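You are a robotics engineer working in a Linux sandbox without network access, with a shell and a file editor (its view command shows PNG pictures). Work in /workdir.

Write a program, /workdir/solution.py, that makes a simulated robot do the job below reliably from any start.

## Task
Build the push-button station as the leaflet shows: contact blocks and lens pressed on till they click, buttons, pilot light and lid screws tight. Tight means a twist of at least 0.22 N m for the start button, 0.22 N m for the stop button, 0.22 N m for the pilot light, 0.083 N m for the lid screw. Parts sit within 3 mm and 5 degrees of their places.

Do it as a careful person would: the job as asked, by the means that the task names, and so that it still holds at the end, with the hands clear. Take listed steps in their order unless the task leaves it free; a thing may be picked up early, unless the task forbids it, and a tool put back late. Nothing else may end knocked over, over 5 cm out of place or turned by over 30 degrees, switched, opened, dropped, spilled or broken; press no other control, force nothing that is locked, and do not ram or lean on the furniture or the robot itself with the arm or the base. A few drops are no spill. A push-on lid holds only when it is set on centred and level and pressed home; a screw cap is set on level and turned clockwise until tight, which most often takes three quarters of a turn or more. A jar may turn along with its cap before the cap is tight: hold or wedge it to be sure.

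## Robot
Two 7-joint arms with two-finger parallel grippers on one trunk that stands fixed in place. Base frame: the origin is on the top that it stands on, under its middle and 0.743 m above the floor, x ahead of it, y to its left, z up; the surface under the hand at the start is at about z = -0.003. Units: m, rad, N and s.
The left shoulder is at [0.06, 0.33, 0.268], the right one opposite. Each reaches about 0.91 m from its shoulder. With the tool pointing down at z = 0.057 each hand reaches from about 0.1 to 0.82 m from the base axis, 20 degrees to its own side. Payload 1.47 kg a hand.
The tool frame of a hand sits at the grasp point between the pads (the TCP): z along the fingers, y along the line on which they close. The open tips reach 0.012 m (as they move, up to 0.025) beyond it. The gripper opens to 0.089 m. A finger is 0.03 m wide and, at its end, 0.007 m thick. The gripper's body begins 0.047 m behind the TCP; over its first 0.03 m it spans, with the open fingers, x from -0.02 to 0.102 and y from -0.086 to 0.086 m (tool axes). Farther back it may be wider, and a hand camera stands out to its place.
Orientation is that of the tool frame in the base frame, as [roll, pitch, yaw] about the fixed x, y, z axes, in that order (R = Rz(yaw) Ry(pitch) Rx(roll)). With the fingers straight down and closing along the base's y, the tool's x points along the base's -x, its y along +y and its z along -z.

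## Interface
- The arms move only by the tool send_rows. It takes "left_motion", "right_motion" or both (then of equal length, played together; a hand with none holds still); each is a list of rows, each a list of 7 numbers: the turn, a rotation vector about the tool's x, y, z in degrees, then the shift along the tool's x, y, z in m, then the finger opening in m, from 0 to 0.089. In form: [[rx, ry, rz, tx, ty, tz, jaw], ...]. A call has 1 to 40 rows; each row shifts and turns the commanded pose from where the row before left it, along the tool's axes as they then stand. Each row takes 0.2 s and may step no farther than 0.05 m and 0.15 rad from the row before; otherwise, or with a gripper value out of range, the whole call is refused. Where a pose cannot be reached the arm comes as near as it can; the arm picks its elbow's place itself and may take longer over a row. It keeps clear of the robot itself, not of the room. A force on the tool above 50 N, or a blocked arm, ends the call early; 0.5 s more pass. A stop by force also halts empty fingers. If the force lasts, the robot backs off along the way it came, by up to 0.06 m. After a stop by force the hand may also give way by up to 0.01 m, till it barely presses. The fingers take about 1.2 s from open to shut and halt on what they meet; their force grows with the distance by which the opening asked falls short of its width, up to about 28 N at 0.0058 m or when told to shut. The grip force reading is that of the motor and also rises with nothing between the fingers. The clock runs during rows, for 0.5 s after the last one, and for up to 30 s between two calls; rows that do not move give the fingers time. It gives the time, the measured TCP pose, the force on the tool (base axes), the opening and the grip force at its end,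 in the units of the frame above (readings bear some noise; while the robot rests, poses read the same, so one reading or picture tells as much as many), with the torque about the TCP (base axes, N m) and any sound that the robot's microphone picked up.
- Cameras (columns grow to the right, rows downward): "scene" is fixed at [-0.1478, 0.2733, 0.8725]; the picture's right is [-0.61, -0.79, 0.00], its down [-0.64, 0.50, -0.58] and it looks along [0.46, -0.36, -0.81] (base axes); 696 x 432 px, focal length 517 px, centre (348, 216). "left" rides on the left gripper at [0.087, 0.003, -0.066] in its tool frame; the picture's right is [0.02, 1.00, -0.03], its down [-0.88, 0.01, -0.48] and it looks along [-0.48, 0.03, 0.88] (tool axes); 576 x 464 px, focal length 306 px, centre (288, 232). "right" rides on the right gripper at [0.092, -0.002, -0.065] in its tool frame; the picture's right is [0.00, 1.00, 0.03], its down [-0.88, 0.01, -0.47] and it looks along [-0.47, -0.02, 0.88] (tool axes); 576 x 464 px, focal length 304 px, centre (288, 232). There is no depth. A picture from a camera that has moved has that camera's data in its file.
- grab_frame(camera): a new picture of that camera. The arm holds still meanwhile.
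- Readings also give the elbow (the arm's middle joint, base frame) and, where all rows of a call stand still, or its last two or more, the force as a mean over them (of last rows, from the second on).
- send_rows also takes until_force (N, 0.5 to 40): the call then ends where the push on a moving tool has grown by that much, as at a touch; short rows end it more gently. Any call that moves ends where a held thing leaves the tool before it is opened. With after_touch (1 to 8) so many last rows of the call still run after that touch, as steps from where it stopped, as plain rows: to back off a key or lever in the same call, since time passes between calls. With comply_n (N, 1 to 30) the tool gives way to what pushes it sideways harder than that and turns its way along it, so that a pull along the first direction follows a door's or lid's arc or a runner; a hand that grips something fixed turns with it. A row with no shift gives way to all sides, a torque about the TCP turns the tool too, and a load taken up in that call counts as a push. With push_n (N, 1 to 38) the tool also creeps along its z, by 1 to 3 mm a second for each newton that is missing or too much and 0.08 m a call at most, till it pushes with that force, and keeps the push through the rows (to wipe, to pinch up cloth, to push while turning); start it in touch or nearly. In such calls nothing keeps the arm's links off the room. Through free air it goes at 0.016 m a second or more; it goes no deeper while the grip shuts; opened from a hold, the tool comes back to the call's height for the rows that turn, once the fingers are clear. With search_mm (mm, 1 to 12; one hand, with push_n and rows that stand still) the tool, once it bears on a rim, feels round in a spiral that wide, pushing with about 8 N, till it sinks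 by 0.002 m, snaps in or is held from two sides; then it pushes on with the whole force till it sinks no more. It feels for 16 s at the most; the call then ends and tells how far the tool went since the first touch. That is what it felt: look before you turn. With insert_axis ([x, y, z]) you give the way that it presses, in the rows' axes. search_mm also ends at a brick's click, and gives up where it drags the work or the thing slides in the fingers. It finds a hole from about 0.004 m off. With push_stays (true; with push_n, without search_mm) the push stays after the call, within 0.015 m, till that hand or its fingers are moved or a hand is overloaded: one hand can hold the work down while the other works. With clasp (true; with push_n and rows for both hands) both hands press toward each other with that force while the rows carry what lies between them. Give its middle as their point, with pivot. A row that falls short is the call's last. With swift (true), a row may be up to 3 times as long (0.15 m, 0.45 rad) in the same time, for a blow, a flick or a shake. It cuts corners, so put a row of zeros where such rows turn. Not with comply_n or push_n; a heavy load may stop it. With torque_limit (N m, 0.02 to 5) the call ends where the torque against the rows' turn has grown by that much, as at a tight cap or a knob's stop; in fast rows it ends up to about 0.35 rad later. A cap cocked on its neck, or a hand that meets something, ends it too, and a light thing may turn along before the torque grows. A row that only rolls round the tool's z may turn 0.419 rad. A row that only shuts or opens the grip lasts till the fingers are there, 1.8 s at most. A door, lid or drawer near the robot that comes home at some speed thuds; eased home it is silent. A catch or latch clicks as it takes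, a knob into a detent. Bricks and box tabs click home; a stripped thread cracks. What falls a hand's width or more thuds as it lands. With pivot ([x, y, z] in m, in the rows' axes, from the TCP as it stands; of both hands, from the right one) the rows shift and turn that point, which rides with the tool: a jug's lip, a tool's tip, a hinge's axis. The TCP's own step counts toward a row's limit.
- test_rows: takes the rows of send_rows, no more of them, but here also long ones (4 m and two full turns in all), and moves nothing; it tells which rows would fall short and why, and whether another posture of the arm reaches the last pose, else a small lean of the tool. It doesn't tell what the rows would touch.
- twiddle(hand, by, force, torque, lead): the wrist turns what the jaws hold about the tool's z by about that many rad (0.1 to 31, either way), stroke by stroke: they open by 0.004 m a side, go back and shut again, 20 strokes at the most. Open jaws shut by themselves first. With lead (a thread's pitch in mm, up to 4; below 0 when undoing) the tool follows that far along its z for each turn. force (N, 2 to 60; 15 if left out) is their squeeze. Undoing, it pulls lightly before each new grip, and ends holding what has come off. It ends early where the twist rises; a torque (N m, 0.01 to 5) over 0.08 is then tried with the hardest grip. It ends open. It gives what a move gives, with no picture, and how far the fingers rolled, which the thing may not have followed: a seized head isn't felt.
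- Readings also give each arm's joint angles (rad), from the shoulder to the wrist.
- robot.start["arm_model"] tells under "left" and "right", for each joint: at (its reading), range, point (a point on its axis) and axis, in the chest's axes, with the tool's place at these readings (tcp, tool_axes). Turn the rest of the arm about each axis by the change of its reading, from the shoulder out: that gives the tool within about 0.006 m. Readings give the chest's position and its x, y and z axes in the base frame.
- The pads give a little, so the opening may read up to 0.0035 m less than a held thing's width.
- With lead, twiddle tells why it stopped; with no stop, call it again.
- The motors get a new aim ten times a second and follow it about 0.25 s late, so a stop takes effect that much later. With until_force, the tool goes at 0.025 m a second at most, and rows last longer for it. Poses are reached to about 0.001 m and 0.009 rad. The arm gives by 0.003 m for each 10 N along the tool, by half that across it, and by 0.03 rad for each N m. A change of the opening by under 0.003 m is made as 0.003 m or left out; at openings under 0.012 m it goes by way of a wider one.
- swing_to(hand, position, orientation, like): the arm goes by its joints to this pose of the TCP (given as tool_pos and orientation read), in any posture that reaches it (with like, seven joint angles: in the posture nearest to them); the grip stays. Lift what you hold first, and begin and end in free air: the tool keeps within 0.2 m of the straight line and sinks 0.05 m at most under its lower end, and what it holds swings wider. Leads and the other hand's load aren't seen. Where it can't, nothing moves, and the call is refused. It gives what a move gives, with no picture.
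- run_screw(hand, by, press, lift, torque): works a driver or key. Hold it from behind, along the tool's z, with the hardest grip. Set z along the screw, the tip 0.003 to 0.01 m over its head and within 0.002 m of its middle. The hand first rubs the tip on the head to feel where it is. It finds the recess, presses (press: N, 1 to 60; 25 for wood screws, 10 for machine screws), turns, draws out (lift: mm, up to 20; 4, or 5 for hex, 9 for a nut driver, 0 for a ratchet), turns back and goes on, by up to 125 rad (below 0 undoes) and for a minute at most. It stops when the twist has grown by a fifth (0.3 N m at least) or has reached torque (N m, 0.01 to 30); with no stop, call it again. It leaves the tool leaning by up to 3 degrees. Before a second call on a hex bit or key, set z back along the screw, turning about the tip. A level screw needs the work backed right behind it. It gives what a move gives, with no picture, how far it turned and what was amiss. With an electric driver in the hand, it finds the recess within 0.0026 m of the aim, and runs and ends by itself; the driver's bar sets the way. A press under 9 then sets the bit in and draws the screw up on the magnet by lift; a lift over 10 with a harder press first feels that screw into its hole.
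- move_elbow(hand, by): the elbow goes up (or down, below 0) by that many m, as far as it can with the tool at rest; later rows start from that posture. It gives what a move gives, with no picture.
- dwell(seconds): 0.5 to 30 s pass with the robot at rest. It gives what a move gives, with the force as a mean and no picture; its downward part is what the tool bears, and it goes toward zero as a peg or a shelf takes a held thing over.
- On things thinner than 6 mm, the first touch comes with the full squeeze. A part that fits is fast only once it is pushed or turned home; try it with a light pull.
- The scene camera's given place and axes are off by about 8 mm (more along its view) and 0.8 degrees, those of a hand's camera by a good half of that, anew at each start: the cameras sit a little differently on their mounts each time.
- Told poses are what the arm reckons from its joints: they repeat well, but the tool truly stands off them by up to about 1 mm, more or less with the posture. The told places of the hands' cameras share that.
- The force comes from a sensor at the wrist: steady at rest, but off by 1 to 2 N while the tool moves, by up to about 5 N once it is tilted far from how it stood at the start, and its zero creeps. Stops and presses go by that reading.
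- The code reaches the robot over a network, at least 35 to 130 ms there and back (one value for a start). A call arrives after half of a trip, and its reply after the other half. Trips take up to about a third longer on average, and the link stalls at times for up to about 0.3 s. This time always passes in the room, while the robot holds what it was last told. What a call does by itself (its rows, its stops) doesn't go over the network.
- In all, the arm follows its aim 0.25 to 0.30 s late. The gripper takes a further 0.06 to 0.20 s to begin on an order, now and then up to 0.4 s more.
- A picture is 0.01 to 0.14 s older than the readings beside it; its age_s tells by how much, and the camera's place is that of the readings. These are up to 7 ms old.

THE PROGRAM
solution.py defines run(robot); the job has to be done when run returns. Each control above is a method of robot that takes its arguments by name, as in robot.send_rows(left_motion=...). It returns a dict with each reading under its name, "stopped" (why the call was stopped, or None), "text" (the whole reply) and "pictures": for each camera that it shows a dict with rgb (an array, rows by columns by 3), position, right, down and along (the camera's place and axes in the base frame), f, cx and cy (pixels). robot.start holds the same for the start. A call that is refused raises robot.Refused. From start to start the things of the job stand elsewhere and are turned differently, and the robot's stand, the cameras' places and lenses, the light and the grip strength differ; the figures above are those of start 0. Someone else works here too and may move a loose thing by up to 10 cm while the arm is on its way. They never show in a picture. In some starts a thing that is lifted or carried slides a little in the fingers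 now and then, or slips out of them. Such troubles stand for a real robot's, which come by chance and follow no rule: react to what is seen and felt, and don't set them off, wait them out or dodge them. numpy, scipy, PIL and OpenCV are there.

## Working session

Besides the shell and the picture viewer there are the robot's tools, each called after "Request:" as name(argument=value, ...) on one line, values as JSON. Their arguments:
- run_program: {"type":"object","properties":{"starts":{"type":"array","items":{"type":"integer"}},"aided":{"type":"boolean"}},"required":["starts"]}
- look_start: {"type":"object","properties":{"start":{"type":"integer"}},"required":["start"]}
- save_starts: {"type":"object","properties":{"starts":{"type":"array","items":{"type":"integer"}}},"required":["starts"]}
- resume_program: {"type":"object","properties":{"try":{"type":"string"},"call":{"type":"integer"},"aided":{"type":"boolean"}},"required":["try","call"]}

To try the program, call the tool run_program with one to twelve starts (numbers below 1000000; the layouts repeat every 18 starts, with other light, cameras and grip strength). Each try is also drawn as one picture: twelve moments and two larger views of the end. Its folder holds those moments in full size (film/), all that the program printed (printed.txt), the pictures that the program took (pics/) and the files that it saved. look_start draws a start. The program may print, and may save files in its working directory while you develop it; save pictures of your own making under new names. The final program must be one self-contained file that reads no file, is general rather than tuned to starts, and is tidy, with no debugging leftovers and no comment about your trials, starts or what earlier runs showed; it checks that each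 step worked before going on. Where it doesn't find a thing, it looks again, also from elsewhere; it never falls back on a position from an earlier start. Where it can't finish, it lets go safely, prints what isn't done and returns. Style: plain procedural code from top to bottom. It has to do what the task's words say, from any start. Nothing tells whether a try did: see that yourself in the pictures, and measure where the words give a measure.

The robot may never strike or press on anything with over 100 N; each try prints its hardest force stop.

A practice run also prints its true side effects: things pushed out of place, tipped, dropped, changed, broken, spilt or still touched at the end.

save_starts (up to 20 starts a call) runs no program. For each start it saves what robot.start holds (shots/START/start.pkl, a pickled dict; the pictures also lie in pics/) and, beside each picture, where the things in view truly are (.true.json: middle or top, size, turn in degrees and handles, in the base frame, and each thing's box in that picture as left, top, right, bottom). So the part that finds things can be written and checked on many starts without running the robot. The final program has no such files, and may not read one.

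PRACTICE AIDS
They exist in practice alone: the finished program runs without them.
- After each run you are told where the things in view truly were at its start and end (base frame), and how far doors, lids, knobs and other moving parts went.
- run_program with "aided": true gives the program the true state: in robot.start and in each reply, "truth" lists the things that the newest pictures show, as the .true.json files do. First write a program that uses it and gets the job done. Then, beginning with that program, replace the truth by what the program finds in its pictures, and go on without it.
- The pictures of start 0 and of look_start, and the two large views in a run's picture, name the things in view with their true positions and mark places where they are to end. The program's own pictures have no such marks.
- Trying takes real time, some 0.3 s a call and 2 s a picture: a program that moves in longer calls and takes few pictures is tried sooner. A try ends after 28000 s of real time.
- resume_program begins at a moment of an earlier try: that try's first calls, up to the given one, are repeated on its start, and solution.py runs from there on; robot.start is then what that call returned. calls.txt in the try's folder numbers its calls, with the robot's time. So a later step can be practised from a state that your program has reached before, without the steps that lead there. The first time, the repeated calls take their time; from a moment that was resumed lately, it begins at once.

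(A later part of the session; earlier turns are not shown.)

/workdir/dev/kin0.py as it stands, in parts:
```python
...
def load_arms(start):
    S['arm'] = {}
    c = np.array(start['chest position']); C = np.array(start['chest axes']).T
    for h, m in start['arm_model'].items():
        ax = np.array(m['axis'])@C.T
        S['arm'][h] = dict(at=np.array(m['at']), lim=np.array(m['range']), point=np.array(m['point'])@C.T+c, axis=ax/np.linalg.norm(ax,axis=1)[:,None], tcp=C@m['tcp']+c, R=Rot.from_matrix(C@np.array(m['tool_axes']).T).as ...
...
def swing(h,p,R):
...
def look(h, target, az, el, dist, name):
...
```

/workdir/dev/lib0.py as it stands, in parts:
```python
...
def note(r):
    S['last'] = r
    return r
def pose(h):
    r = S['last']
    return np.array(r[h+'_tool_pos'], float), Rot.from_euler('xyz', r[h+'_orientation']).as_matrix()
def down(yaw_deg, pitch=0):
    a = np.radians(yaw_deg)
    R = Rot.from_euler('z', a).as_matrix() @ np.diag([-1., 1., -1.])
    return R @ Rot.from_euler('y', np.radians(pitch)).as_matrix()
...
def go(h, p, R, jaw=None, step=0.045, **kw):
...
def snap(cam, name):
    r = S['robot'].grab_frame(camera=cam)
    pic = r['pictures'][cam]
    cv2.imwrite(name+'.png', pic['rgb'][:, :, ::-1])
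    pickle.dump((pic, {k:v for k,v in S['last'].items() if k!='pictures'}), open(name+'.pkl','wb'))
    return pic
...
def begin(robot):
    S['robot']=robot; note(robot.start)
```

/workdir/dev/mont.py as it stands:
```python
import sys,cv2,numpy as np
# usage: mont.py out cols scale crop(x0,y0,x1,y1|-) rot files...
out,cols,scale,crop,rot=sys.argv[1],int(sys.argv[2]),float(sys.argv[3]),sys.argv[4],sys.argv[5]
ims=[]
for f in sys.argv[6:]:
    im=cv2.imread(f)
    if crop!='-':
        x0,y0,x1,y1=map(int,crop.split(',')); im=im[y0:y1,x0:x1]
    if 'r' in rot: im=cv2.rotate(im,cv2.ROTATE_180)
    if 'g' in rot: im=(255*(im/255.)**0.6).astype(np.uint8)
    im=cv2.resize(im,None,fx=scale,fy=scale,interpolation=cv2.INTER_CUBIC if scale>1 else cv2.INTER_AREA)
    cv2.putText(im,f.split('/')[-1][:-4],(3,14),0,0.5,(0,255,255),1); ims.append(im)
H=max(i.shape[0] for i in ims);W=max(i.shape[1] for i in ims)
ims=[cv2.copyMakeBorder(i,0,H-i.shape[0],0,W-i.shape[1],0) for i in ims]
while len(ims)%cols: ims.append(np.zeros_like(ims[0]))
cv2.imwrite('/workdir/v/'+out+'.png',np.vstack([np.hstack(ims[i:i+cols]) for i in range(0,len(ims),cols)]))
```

View /workdir/v/a.png

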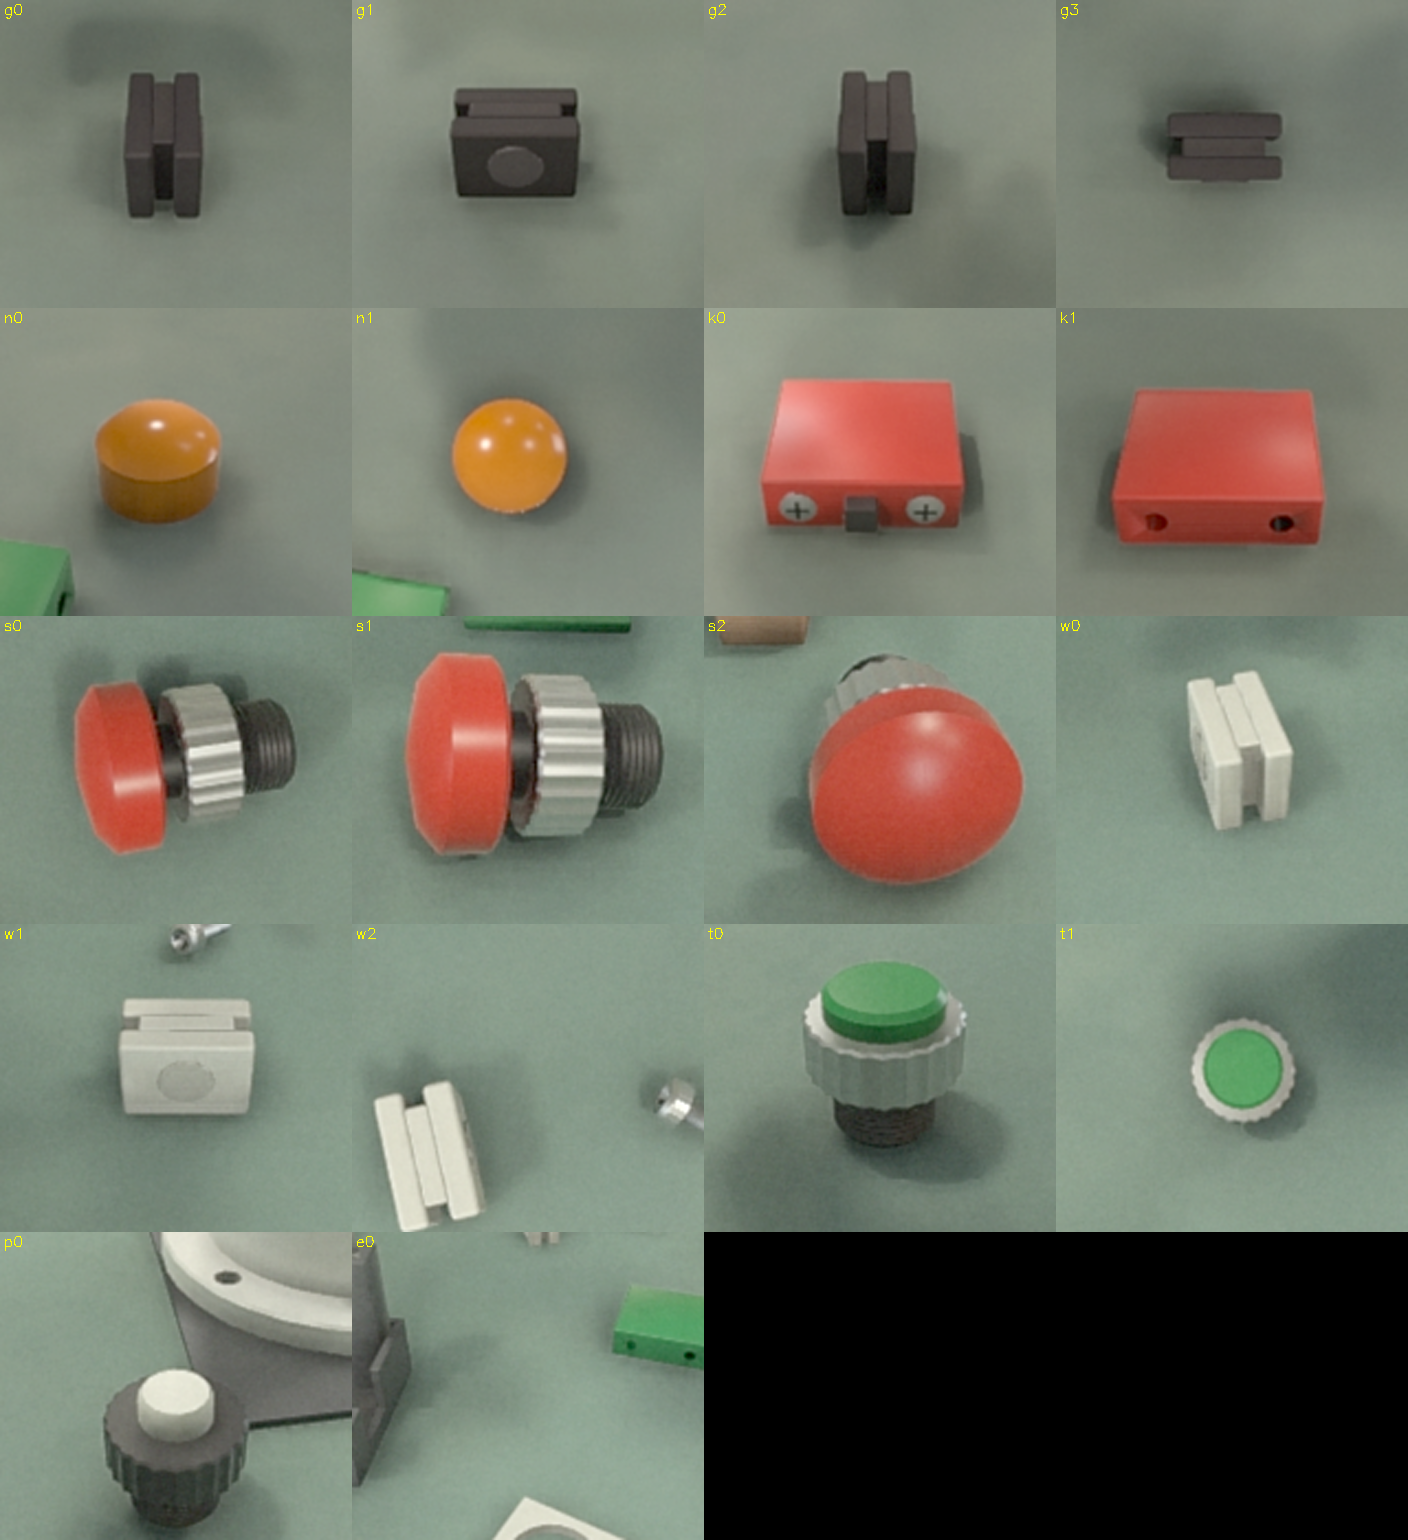

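View /workdir/v/b.png

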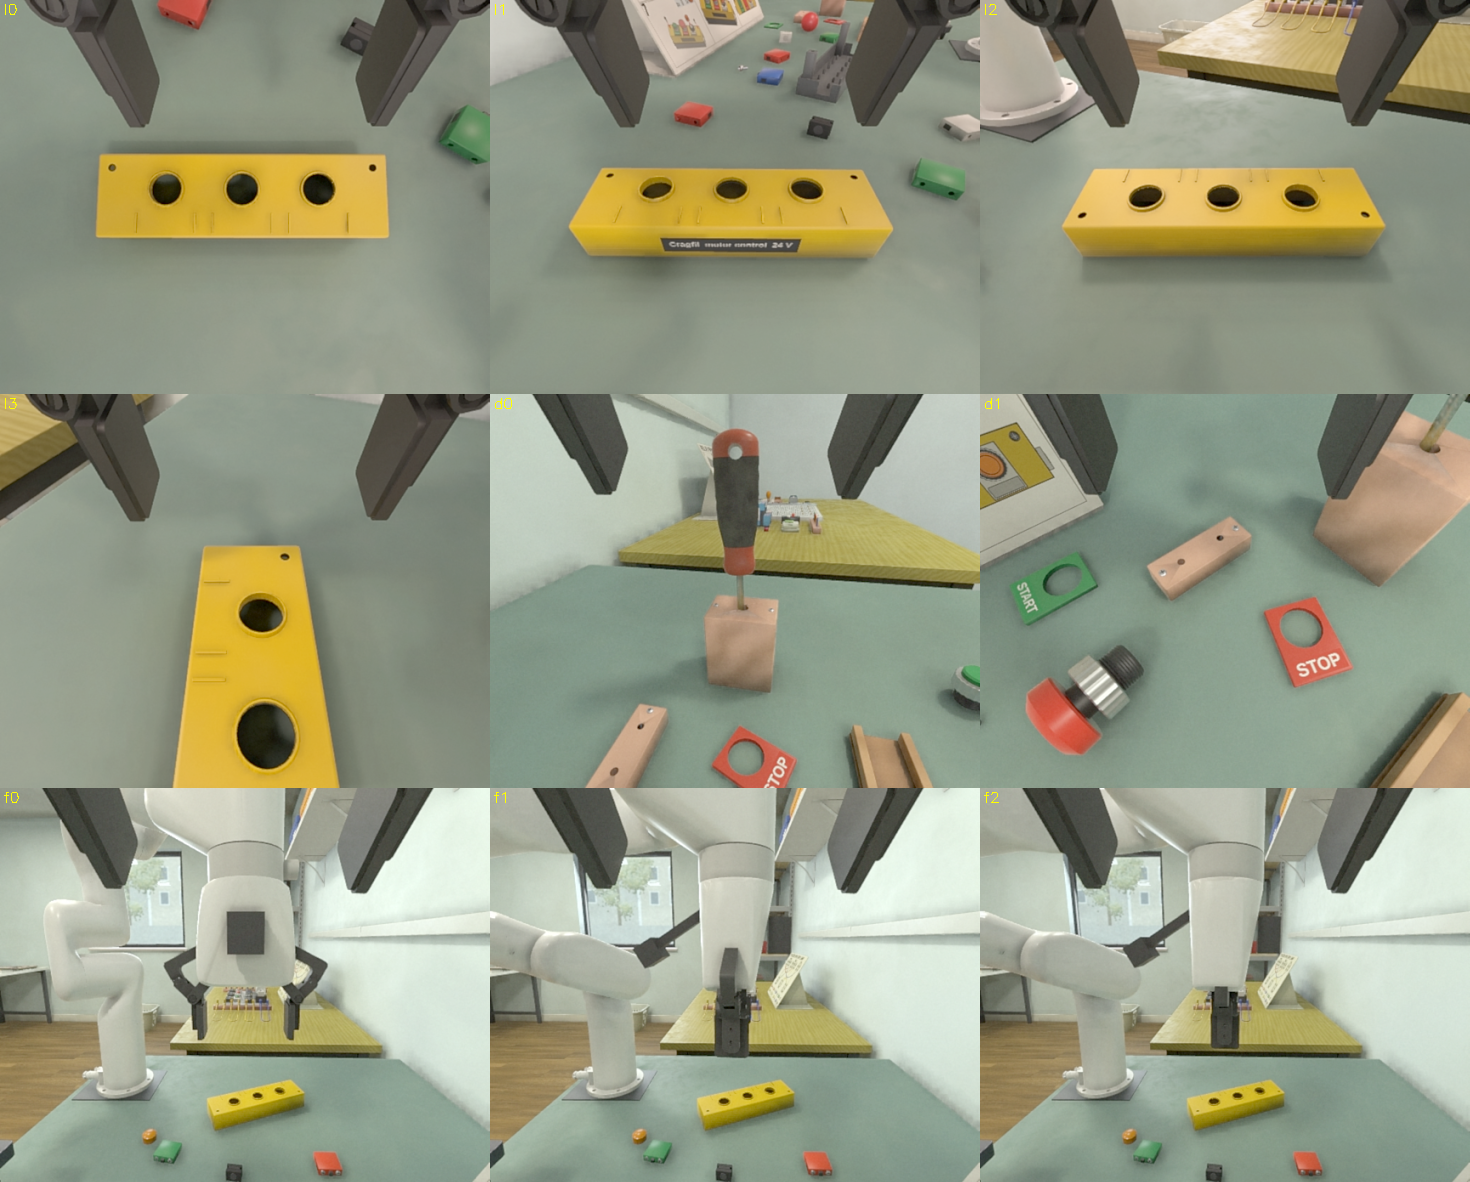

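```bash
cd /workdir
cd dev; cat > t4.py <<'EOF'
def run(robot):
    t0=time.time()
    begin(robot); load_arms(robot.start)
    T={t['name']:t for t in robot.start['truth']}
    pickle.dump(robot.start,open('start.pkl','wb'))
    l=np.array(T['button box lid']['centre'])+[0,0,0.015]
    b=np.array(T['button box base']['centre'])
    for h,o,sg in (('left','right',-1),('right','left',1)):
        swing(o,[0.3,0.45*sg,0.35],down(180))
        for i,(az,el,d) in enumerate([(0,62,0.2),(90,62,0.2),(180,62,0.2),(-90,62,0.2),(135,85,0.17),(-135,45,0.17),(45,45,0.17),(180,75,0.35)]):
            look(h,l,az,el,d,h+'_l%d'%i)
        for i,(az,el,d) in enumerate([(90,62,0.18),(180,62,0.18),(-90,62,0.18),(180,85,0.18),(135,45,0.17),(-135,45,0.17)]):
            look(h,b,az,el,d,h+'_b%d'%i)
        p,R=pose(h); go(h,[p[0],p[1],0.25],R)
        swing(h,[0.3,-0.25*sg,0.2],down(180))
        for w in (0.089,0.07,0.05,0.035,0.02,0.01,0.0):
            r=note(robot.send_rows(**{h+'_motion':[[0,0,0,0,0,0,w]]})); print(w,r[h+'_width'],r['clock']); snap(h,h+'_f%02d'%round(w*1000))
        note(robot.send_rows(**{h+'_motion':[[0,0,0,0,0,0,0.089]]}))
    print('real',time.time()-t0)
EOF
cat lib0.py kin0.py t4.py > ../solution.py
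```

```text
(no output)
```

Request:
run_program(starts=[14,4], aided=true)

```text
start 14: the program ran to its end; ended at 178 s after 144 calls; force stops 0; side effects: none; picture: runs/006_start14/film.png
truly, at the start (base frame, m): button box base middle [0.281, -0.101, 0.022], turned -81.0 degrees; cable grommet middle [0.14, -0.084, 0.004], turned -35.0 degrees; blanking grommet middle [0.206, 0.114, 0.004], turned 154.0 degrees; button box lid middle [0.364, 0.156, 0.013], turned 89.0 degrees; green legend plate middle [0.497, -0.408, -0.004], turned 85.0 degrees; red legend plate middle [0.36, -0.103, -0.004], turned -14.0 degrees; white legend plate middle [0.085, -0.152, -0.004], turned -94.0 degrees; green contact block middle [0.346, -0.03, 0.0], turned -112.0 degrees; red contact block middle [0.439, -0.004, 0.0], turned -140.0 degrees; red contact block middle [0.03, 0.227, 0.0], turned 49.0 degrees; white contact block middle [0.292, 0.115, 0.0], turned -61.0 degrees; blue contact block middle [0.455, -0.292, 0.0], turned -30.0 degrees; start button middle [0.18, -0.401, 0.01], turned -85.0 degrees; stop button middle [0.415, -0.239, 0.012], turned -106.0 degrees; pilot light middle [0.365, -0.412, 0.011], turned 146.0 degrees; amber lens middle [0.213, 0.02, 0.002], turned 125.0 degrees
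truly, at the end (base frame, m): button box base middle [0.281, -0.101, 0.022], turned -81.0 degrees; cable grommet middle [0.14, -0.084, 0.004], turned -35.0 degrees; blanking grommet middle [0.206, 0.114, 0.004], turned 154.0 degrees; button box lid middle [0.364, 0.156, 0.013], turned 89.0 degrees; red legend plate middle [0.36, -0.103, -0.004], turned -14.0 degrees; white legend plate middle [0.085, -0.152, -0.004], turned -94.0 degrees; green contact block middle [0.346, -0.03, 0.0], turned -112.0 degrees; green contact block middle [0.209, 0.234, 0.0], turned 64.0 degrees; red contact block middle [0.439, -0.004, 0.0], turned -140.0 degrees; white contact block middle [0.292, 0.115, 0.0], turned -61.0 degrees; blue contact block middle [0.455, -0.292, 0.0], turned -30.0 degrees; start button middle [0.18, -0.401, 0.01], turned -85.0 degrees; stop button middle [0.415, -0.239, 0.012], turned -106.0 degrees; pilot light middle [0.365, -0.412, 0.011], turned 146.0 degrees; amber lens middle [0.213, 0.02, 0.002], turned 125.0 degrees; lid screw middle [0.312, -0.274, -0.002], turned -110.0 degrees
1] w 0.089 [0.764, -0.377, 0.037, 2.745, 0.012, 0.789, 0.667]
go right [ 0.2747 -0.1101  0.2   ] err [-0.1  0.3 -0.4] 0.33 None t 147.1 F [-0.3, -0.6, -0.3] w 0.089 [0.756, -0.529, 0.042, 2.611, 0.019, 1.07, 0.66]
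swing right [ 0.289 -0.108  0.2  ] err [0.1 0.  0.3] 0.15 dt 2.6 q [ 0.78 -0.49  0.    2.59 -0.02  1.05 -0.91] dq [-0. -0. -0.  0.  0. -0. -0.] fkerr [ 0.2 -0.1 -0.2] None
go right [ 0.2895 -0.1076  0.1206] err [-0.2 -0.7 -0.8] 0.23 None t 150.7 F [-0.5, -0.5, 0.3] w 0.089 [0.771, -0.342, 0.003, 2.723, -0.016, 0.761, -0.906]
go right [ 0.2893 -0.1083  0.2   ] err [-0.5  0.3  0.4] 0.26 None t 151.8 F [-0.7, -0.5, -0.5] w 0.089 [0.77, -0.497, 0.009, 2.59, -0.01, 1.045, -0.911]
swing right [ 0.236 -0.109  0.2  ] err [-0.4 -0.1 -0.1] 0.28 dt 3.1 q [ 1.04 -0.82  0.1   2.86 -0.35  0.97  1.17] dq [-0.03 -0.    0.03 -0.    0.03 -0.01 -0.02] fkerr [0.1 0.4 0.5] None
go right [ 0.2364 -0.1095  0.1101] err [ 0.2  0.6 -0.4] 0.18 None t 155.9 F [-0.5, -0.9, 1.3] w 0.089 [0.895, -0.6, 0.215, 3.009, -0.422, 0.59, 1.299]
go right [ 0.2366 -0.1089  0.2   ] err [ 0.1 -0.6  0.1] 0.66 None t 157.2 F [-0.2, -0.2, 1.8] w 0.089 [1.009, -0.836, 0.126, 2.866, -0.319, 0.949, 1.143]
swing right [ 0.286 -0.118  0.2  ] err [0.8 0.1 0.2] 0.27 dt 1.6 q [ 0.6  -0.47 -0.04  2.58  0.31  1.13  1.08] dq [-0.03  0.    0.02 -0.    0.01  0.   -0.01] fkerr [ 0.2 -0.1  0.2] None
go right [ 0.2859 -0.1179  0.1111] err [-1.2 -0.6 -0.2] 0.29 None t 159.8 F [-0.6, 0.4, -1.2] w 0.089 [0.595, -0.293, -0.01, 2.712, 0.398, 0.841, 0.958]
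go right [ 0.2847 -0.1185  0.2   ] err [ 0.  -0.5  0.2] 0.42 None t 160.9 F [-0.1, 0.5, -1.2] w 0.089 [0.557, -0.475, 0.0, 2.58, 0.319, 1.14, 1.065]
swing right [ 0.298 -0.096  0.2  ] err [0.2 0.4 0. ] 0.29 dt 2.2 q [ 0.78 -0.17  0.    2.28 -0.01  1.34 -0.12] dq [-0.02  0.    0.02 -0.    0.    0.   -0.01] fkerr [ 0.1 -0.1 -0.2] None
go right [ 0.2979 -0.0961  0.1111] err [-0.4 -0.2  0.2] 0.37 None t 164.1 F [-0.7, -1.7, -1.2] w 0.089 [0.754, -0.033, 0.03, 2.409, -0.01, 1.075, -0.117]
go right [ 0.2975 -0.0963  0.25  ] err [ 0.2 -0.7  0.3] 0.35 None t 165.6 F [-0.8, -2.1, -1.5] w 0.089 [0.738, -0.218, 0.04, 2.175, -0.003, 1.491, -0.129]
swing right [ 0.3  -0.25  0.2 ] err [-0.1 -0.6  0.3] 0.15 dt 1.5 q [ 0.32 -0.78  0.    2.76  0.    1.16  0.32] dq [ 0.01 -0.   -0.01  0.   -0.01  0.    0.01] fkerr [-0.2 -0.2 -0.5] None
0.089 0.089 167.9
0.07 0.0701 169.2
0.05 0.0499 170.7
0.035 0.0349 172.0
0.02 0.0198 173.3
0.01 0.0099 174.4
0.0 0.0 175.7
real 116.4006826877594

start 4: the program ran to its end; ended at 176 s after 144 calls; force stops 0; side effects: none; picture: runs/006_start4/film.png
truly, at the start (base frame, m): button box base middle [0.285, -0.188, 0.018], turned 9.0 degrees; cable grommet middle [0.33, -0.039, 0.001], turned -135.0 degrees; blanking grommet middle [0.249, 0.02, 0.001], turned 161.0 degrees; button box lid middle [0.403, 0.132, 0.01], turned -105.0 degrees; green legend plate middle [0.478, -0.28, -0.005], turned 94.0 degrees; red legend plate middle [0.198, -0.296, -0.005], turned 9.0 degrees; white legend plate middle [0.259, -0.443, -0.005], turned 163.0 degrees; green contact block middle [0.433, -0.194, -0.002], turned 121.0 degrees; green contact block middle [0.167, 0.034, -0.002], turned 119.0 degrees; red contact block middle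 [0.086, 0.073, -0.002], turned -59.0 degrees; red contact block middle [0.451, -0.042, -0.002], turned 115.0 degrees; white contact block middle [0.348, 0.26, -0.002], turned -42.0 degrees; blue contact block middle [0.131, 0.199, -0.002], turned 54.0 degrees; start button middle [0.601, -0.391, 0.007], turned 74.0 degrees; stop button middle [0.378, -0.502, 0.009], turned -59.0 degrees; pilot light middle [0.293, -0.084, 0.008], turned -72.0 degrees
truly, at the end (base frame, m): button box base middle [0.285, -0.188, 0.018], turned 9.0 degrees; cable grommet middle [0.33, -0.039, 0.001], turned -135.0 degrees; blanking grommet middle [0.249, 0.02, 0.001], turned 161.0 degrees; button box lid middle [0.403, 0.132, 0.01], turned -105.0 degrees; green legend plate middle [0.478, -0.28, -0.005], turned 94.0 degrees; red legend plate middle [0.198, -0.296, -0.005], turned 9.0 degrees; white legend plate middle [0.259, -0.443, -0.005], turned 163.0 degrees; green contact block middle [0.433, -0.194, -0.002], turned 121.0 degrees; green contact block middle [0.167, 0.034, -0.002], turned 119.0 degrees; red contact block middle [0.086, 0.073, -0.002], turned -59.0 degrees; red contact block middle [0.451, -0.042, -0.002], turned 115.0 degrees; white contact block middle [0.348, 0.26, -0.002], turned -42.0 degrees; blue contact block middle [0.131, 0.199, -0.002], turned 54.0 degrees; start button middle [0.601, -0.391, 0.007], turned 74.0 degrees; stop button middle [0.378, -0.502, 0.009], turned -59.0 degrees; pilot light middle [0.293, -0.084, 0.008], turned -72.0 degrees
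.553, 0.045, 2.953, -0.068, 0.677, 0.661]
go right [ 0.2901 -0.1867  0.2   ] err [-0.7 -0.1  0.9] 0.29 None t 142.1 F [-0.1, 0.0, -0.3] w 0.0888 [0.564, -0.77, 0.04, 2.775, -0.042, 1.068, 0.627]
swing right [ 0.284 -0.183  0.2  ] err [ 0.1 -0.3 -0.4] 0.16 dt 2.7 q [ 0.54 -0.77 -0.02  2.77  0.07  1.08 -1.06] dq [ 0. -0. -0.  0. -0. -0.  0.] fkerr [-0.4 -0.2 -0.5] None
go right [ 0.2841 -0.1834  0.1041] err [-0.8  0.1  0.6] 0.16 None t 146.0 F [-0.4, 0.1, -0.4] w 0.0888 [0.564, -0.571, -0.026, 2.958, 0.082, 0.698, -1.087]
go right [ 0.2833 -0.1833  0.2   ] err [ 0.4  0.  -0.2] 0.18 None t 147.3 F [0.1, -0.1, 0.0] w 0.0888 [0.55, -0.77, -0.023, 2.775, 0.063, 1.079, -1.058]
swing right [ 0.256 -0.187  0.2  ] err [-0.1 -0.3 -0.5] 0.14 dt 3.2 q [ 0.86 -1.24  0.12  3.06 -0.33  1.04  1.05] dq [-0.02 -0.01  0.02  0.    0.03 -0.01 -0.02] fkerr [-0.   0.3  0.3] None
go right [ 0.2556 -0.1871  0.099 ] err [0.6 0.9 1.1] 0.07 None t 152.2 F [-0.2, -0.1, -0.5] w 0.0888 [1.819, -1.621, -1.096, 3.163, -1.569, 1.747, 1.796]
go right [ 0.2562 -0.1862  0.2   ] err [-0.8 -0.9 -0.3] 0.26 None t 153.5 F [0.0, 0.1, -0.6] w 0.0888 [2.026, -1.6, -0.634, 2.948, -1.131, 1.906, 1.791]
swing right [ 0.302 -0.203  0.2  ] err [0.2 0.3 0.1] 0.21 dt 2.7 q [ 0.37 -0.59 -0.03  2.64  0.18  1.2   1.06] dq [-0.02  0.    0.02 -0.    0.01  0.   -0.01] fkerr [-0.1 -0.  -0.3] None
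go right [ 0.3015 -0.2033  0.0919] err [-0.4 -0.5  0.6] 0.14 None t 157.4 F [-0.2, 0.2, 0.2] w 0.0888 [0.372, -0.365, -0.005, 2.824, 0.255, 0.801, 0.965]
go right [ 0.3011 -0.2038  0.2   ] err [ 0.1  0.4 -1. ] 0.33 None t 158.7 F [-0.1, 0.4, -0.1] w 0.0888 [0.335, -0.595, 0.005, 2.649, 0.197, 1.194, 1.045]
swing right [ 0.3   -0.171  0.2  ] err [-0.5 -0.  -0.5] 0.27 dt 2.2 q [ 0.62 -0.43  0.01  2.51 -0.05  1.26 -0.14] dq [ 0.   -0.   -0.01  0.    0.   -0.   -0.  ] fkerr [-0.1 -0.2  0.2] None
go right [ 0.3003 -0.1715  0.0919] err [ 0.5 -0.4  0.1] 0.46 None t 162.1 F [-0.1, 0.3, -0.2] w 0.0888 [0.604, -0.218, 0.014, 2.677, -0.068, 0.892, -0.115]
go right [ 0.3008 -0.1719  0.25  ] err [-0.5 -0.3  1.1] 0.52 None t 163.6 F [0.3, 0.2, 0.1] w 0.0888 [0.597, -0.475, 0.024, 2.396, -0.045, 1.417, -0.152]
swing right [ 0.3  -0.25  0.2 ] err [ 0.2 -0.7 -0.1] 0.49 dt 1.4 q [ 0.32 -0.78  0.    2.76 -0.    1.16  0.32] dq [-0.01 -0.    0.    0.    0.01 -0.   -0.01] fkerr [-0.1  0.3 -0.1] None
0.089 0.0888 165.8
0.07 0.0699 167.1
0.05 0.0499 168.4
0.035 0.0347 169.7
0.02 0.02 171.0
0.01 0.0099 172.3
0.0 0.0 173.6
real 113.92897129058838
```

```bash
cd /workdir/runs; ls; grep -hE "refus|real|^0\.0" 00[67]*/printed.txt | cut -c1-150 | head -24
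```

```text
002_start1
003_start0
004_start0
005_start0
006_start14
006_start4
0.089 0.089 77.3
0.07 0.0701 78.6
0.05 0.0499 80.1
0.035 0.0349 81.4
0.02 0.0198 82.8
0.01 0.0099 84.1
0.0 0.0 85.4
0.089 0.089 167.9
0.07 0.0701 169.2
0.05 0.0499 170.7
0.035 0.0349 172.0
0.02 0.0198 173.3
0.01 0.0099 174.4
0.0 0.0 175.7
real 116.4006826877594
0.089 0.0888 72.7
0.07 0.0699 74.0
0.05 0.0499 75.3
0.035 0.0347 76.6
0.02 0.02 77.9
0.01 0.0099 79.2
0.0 0.0 80.5
0.089 0.0888 165.8
0.07 0.0699 167.1
```

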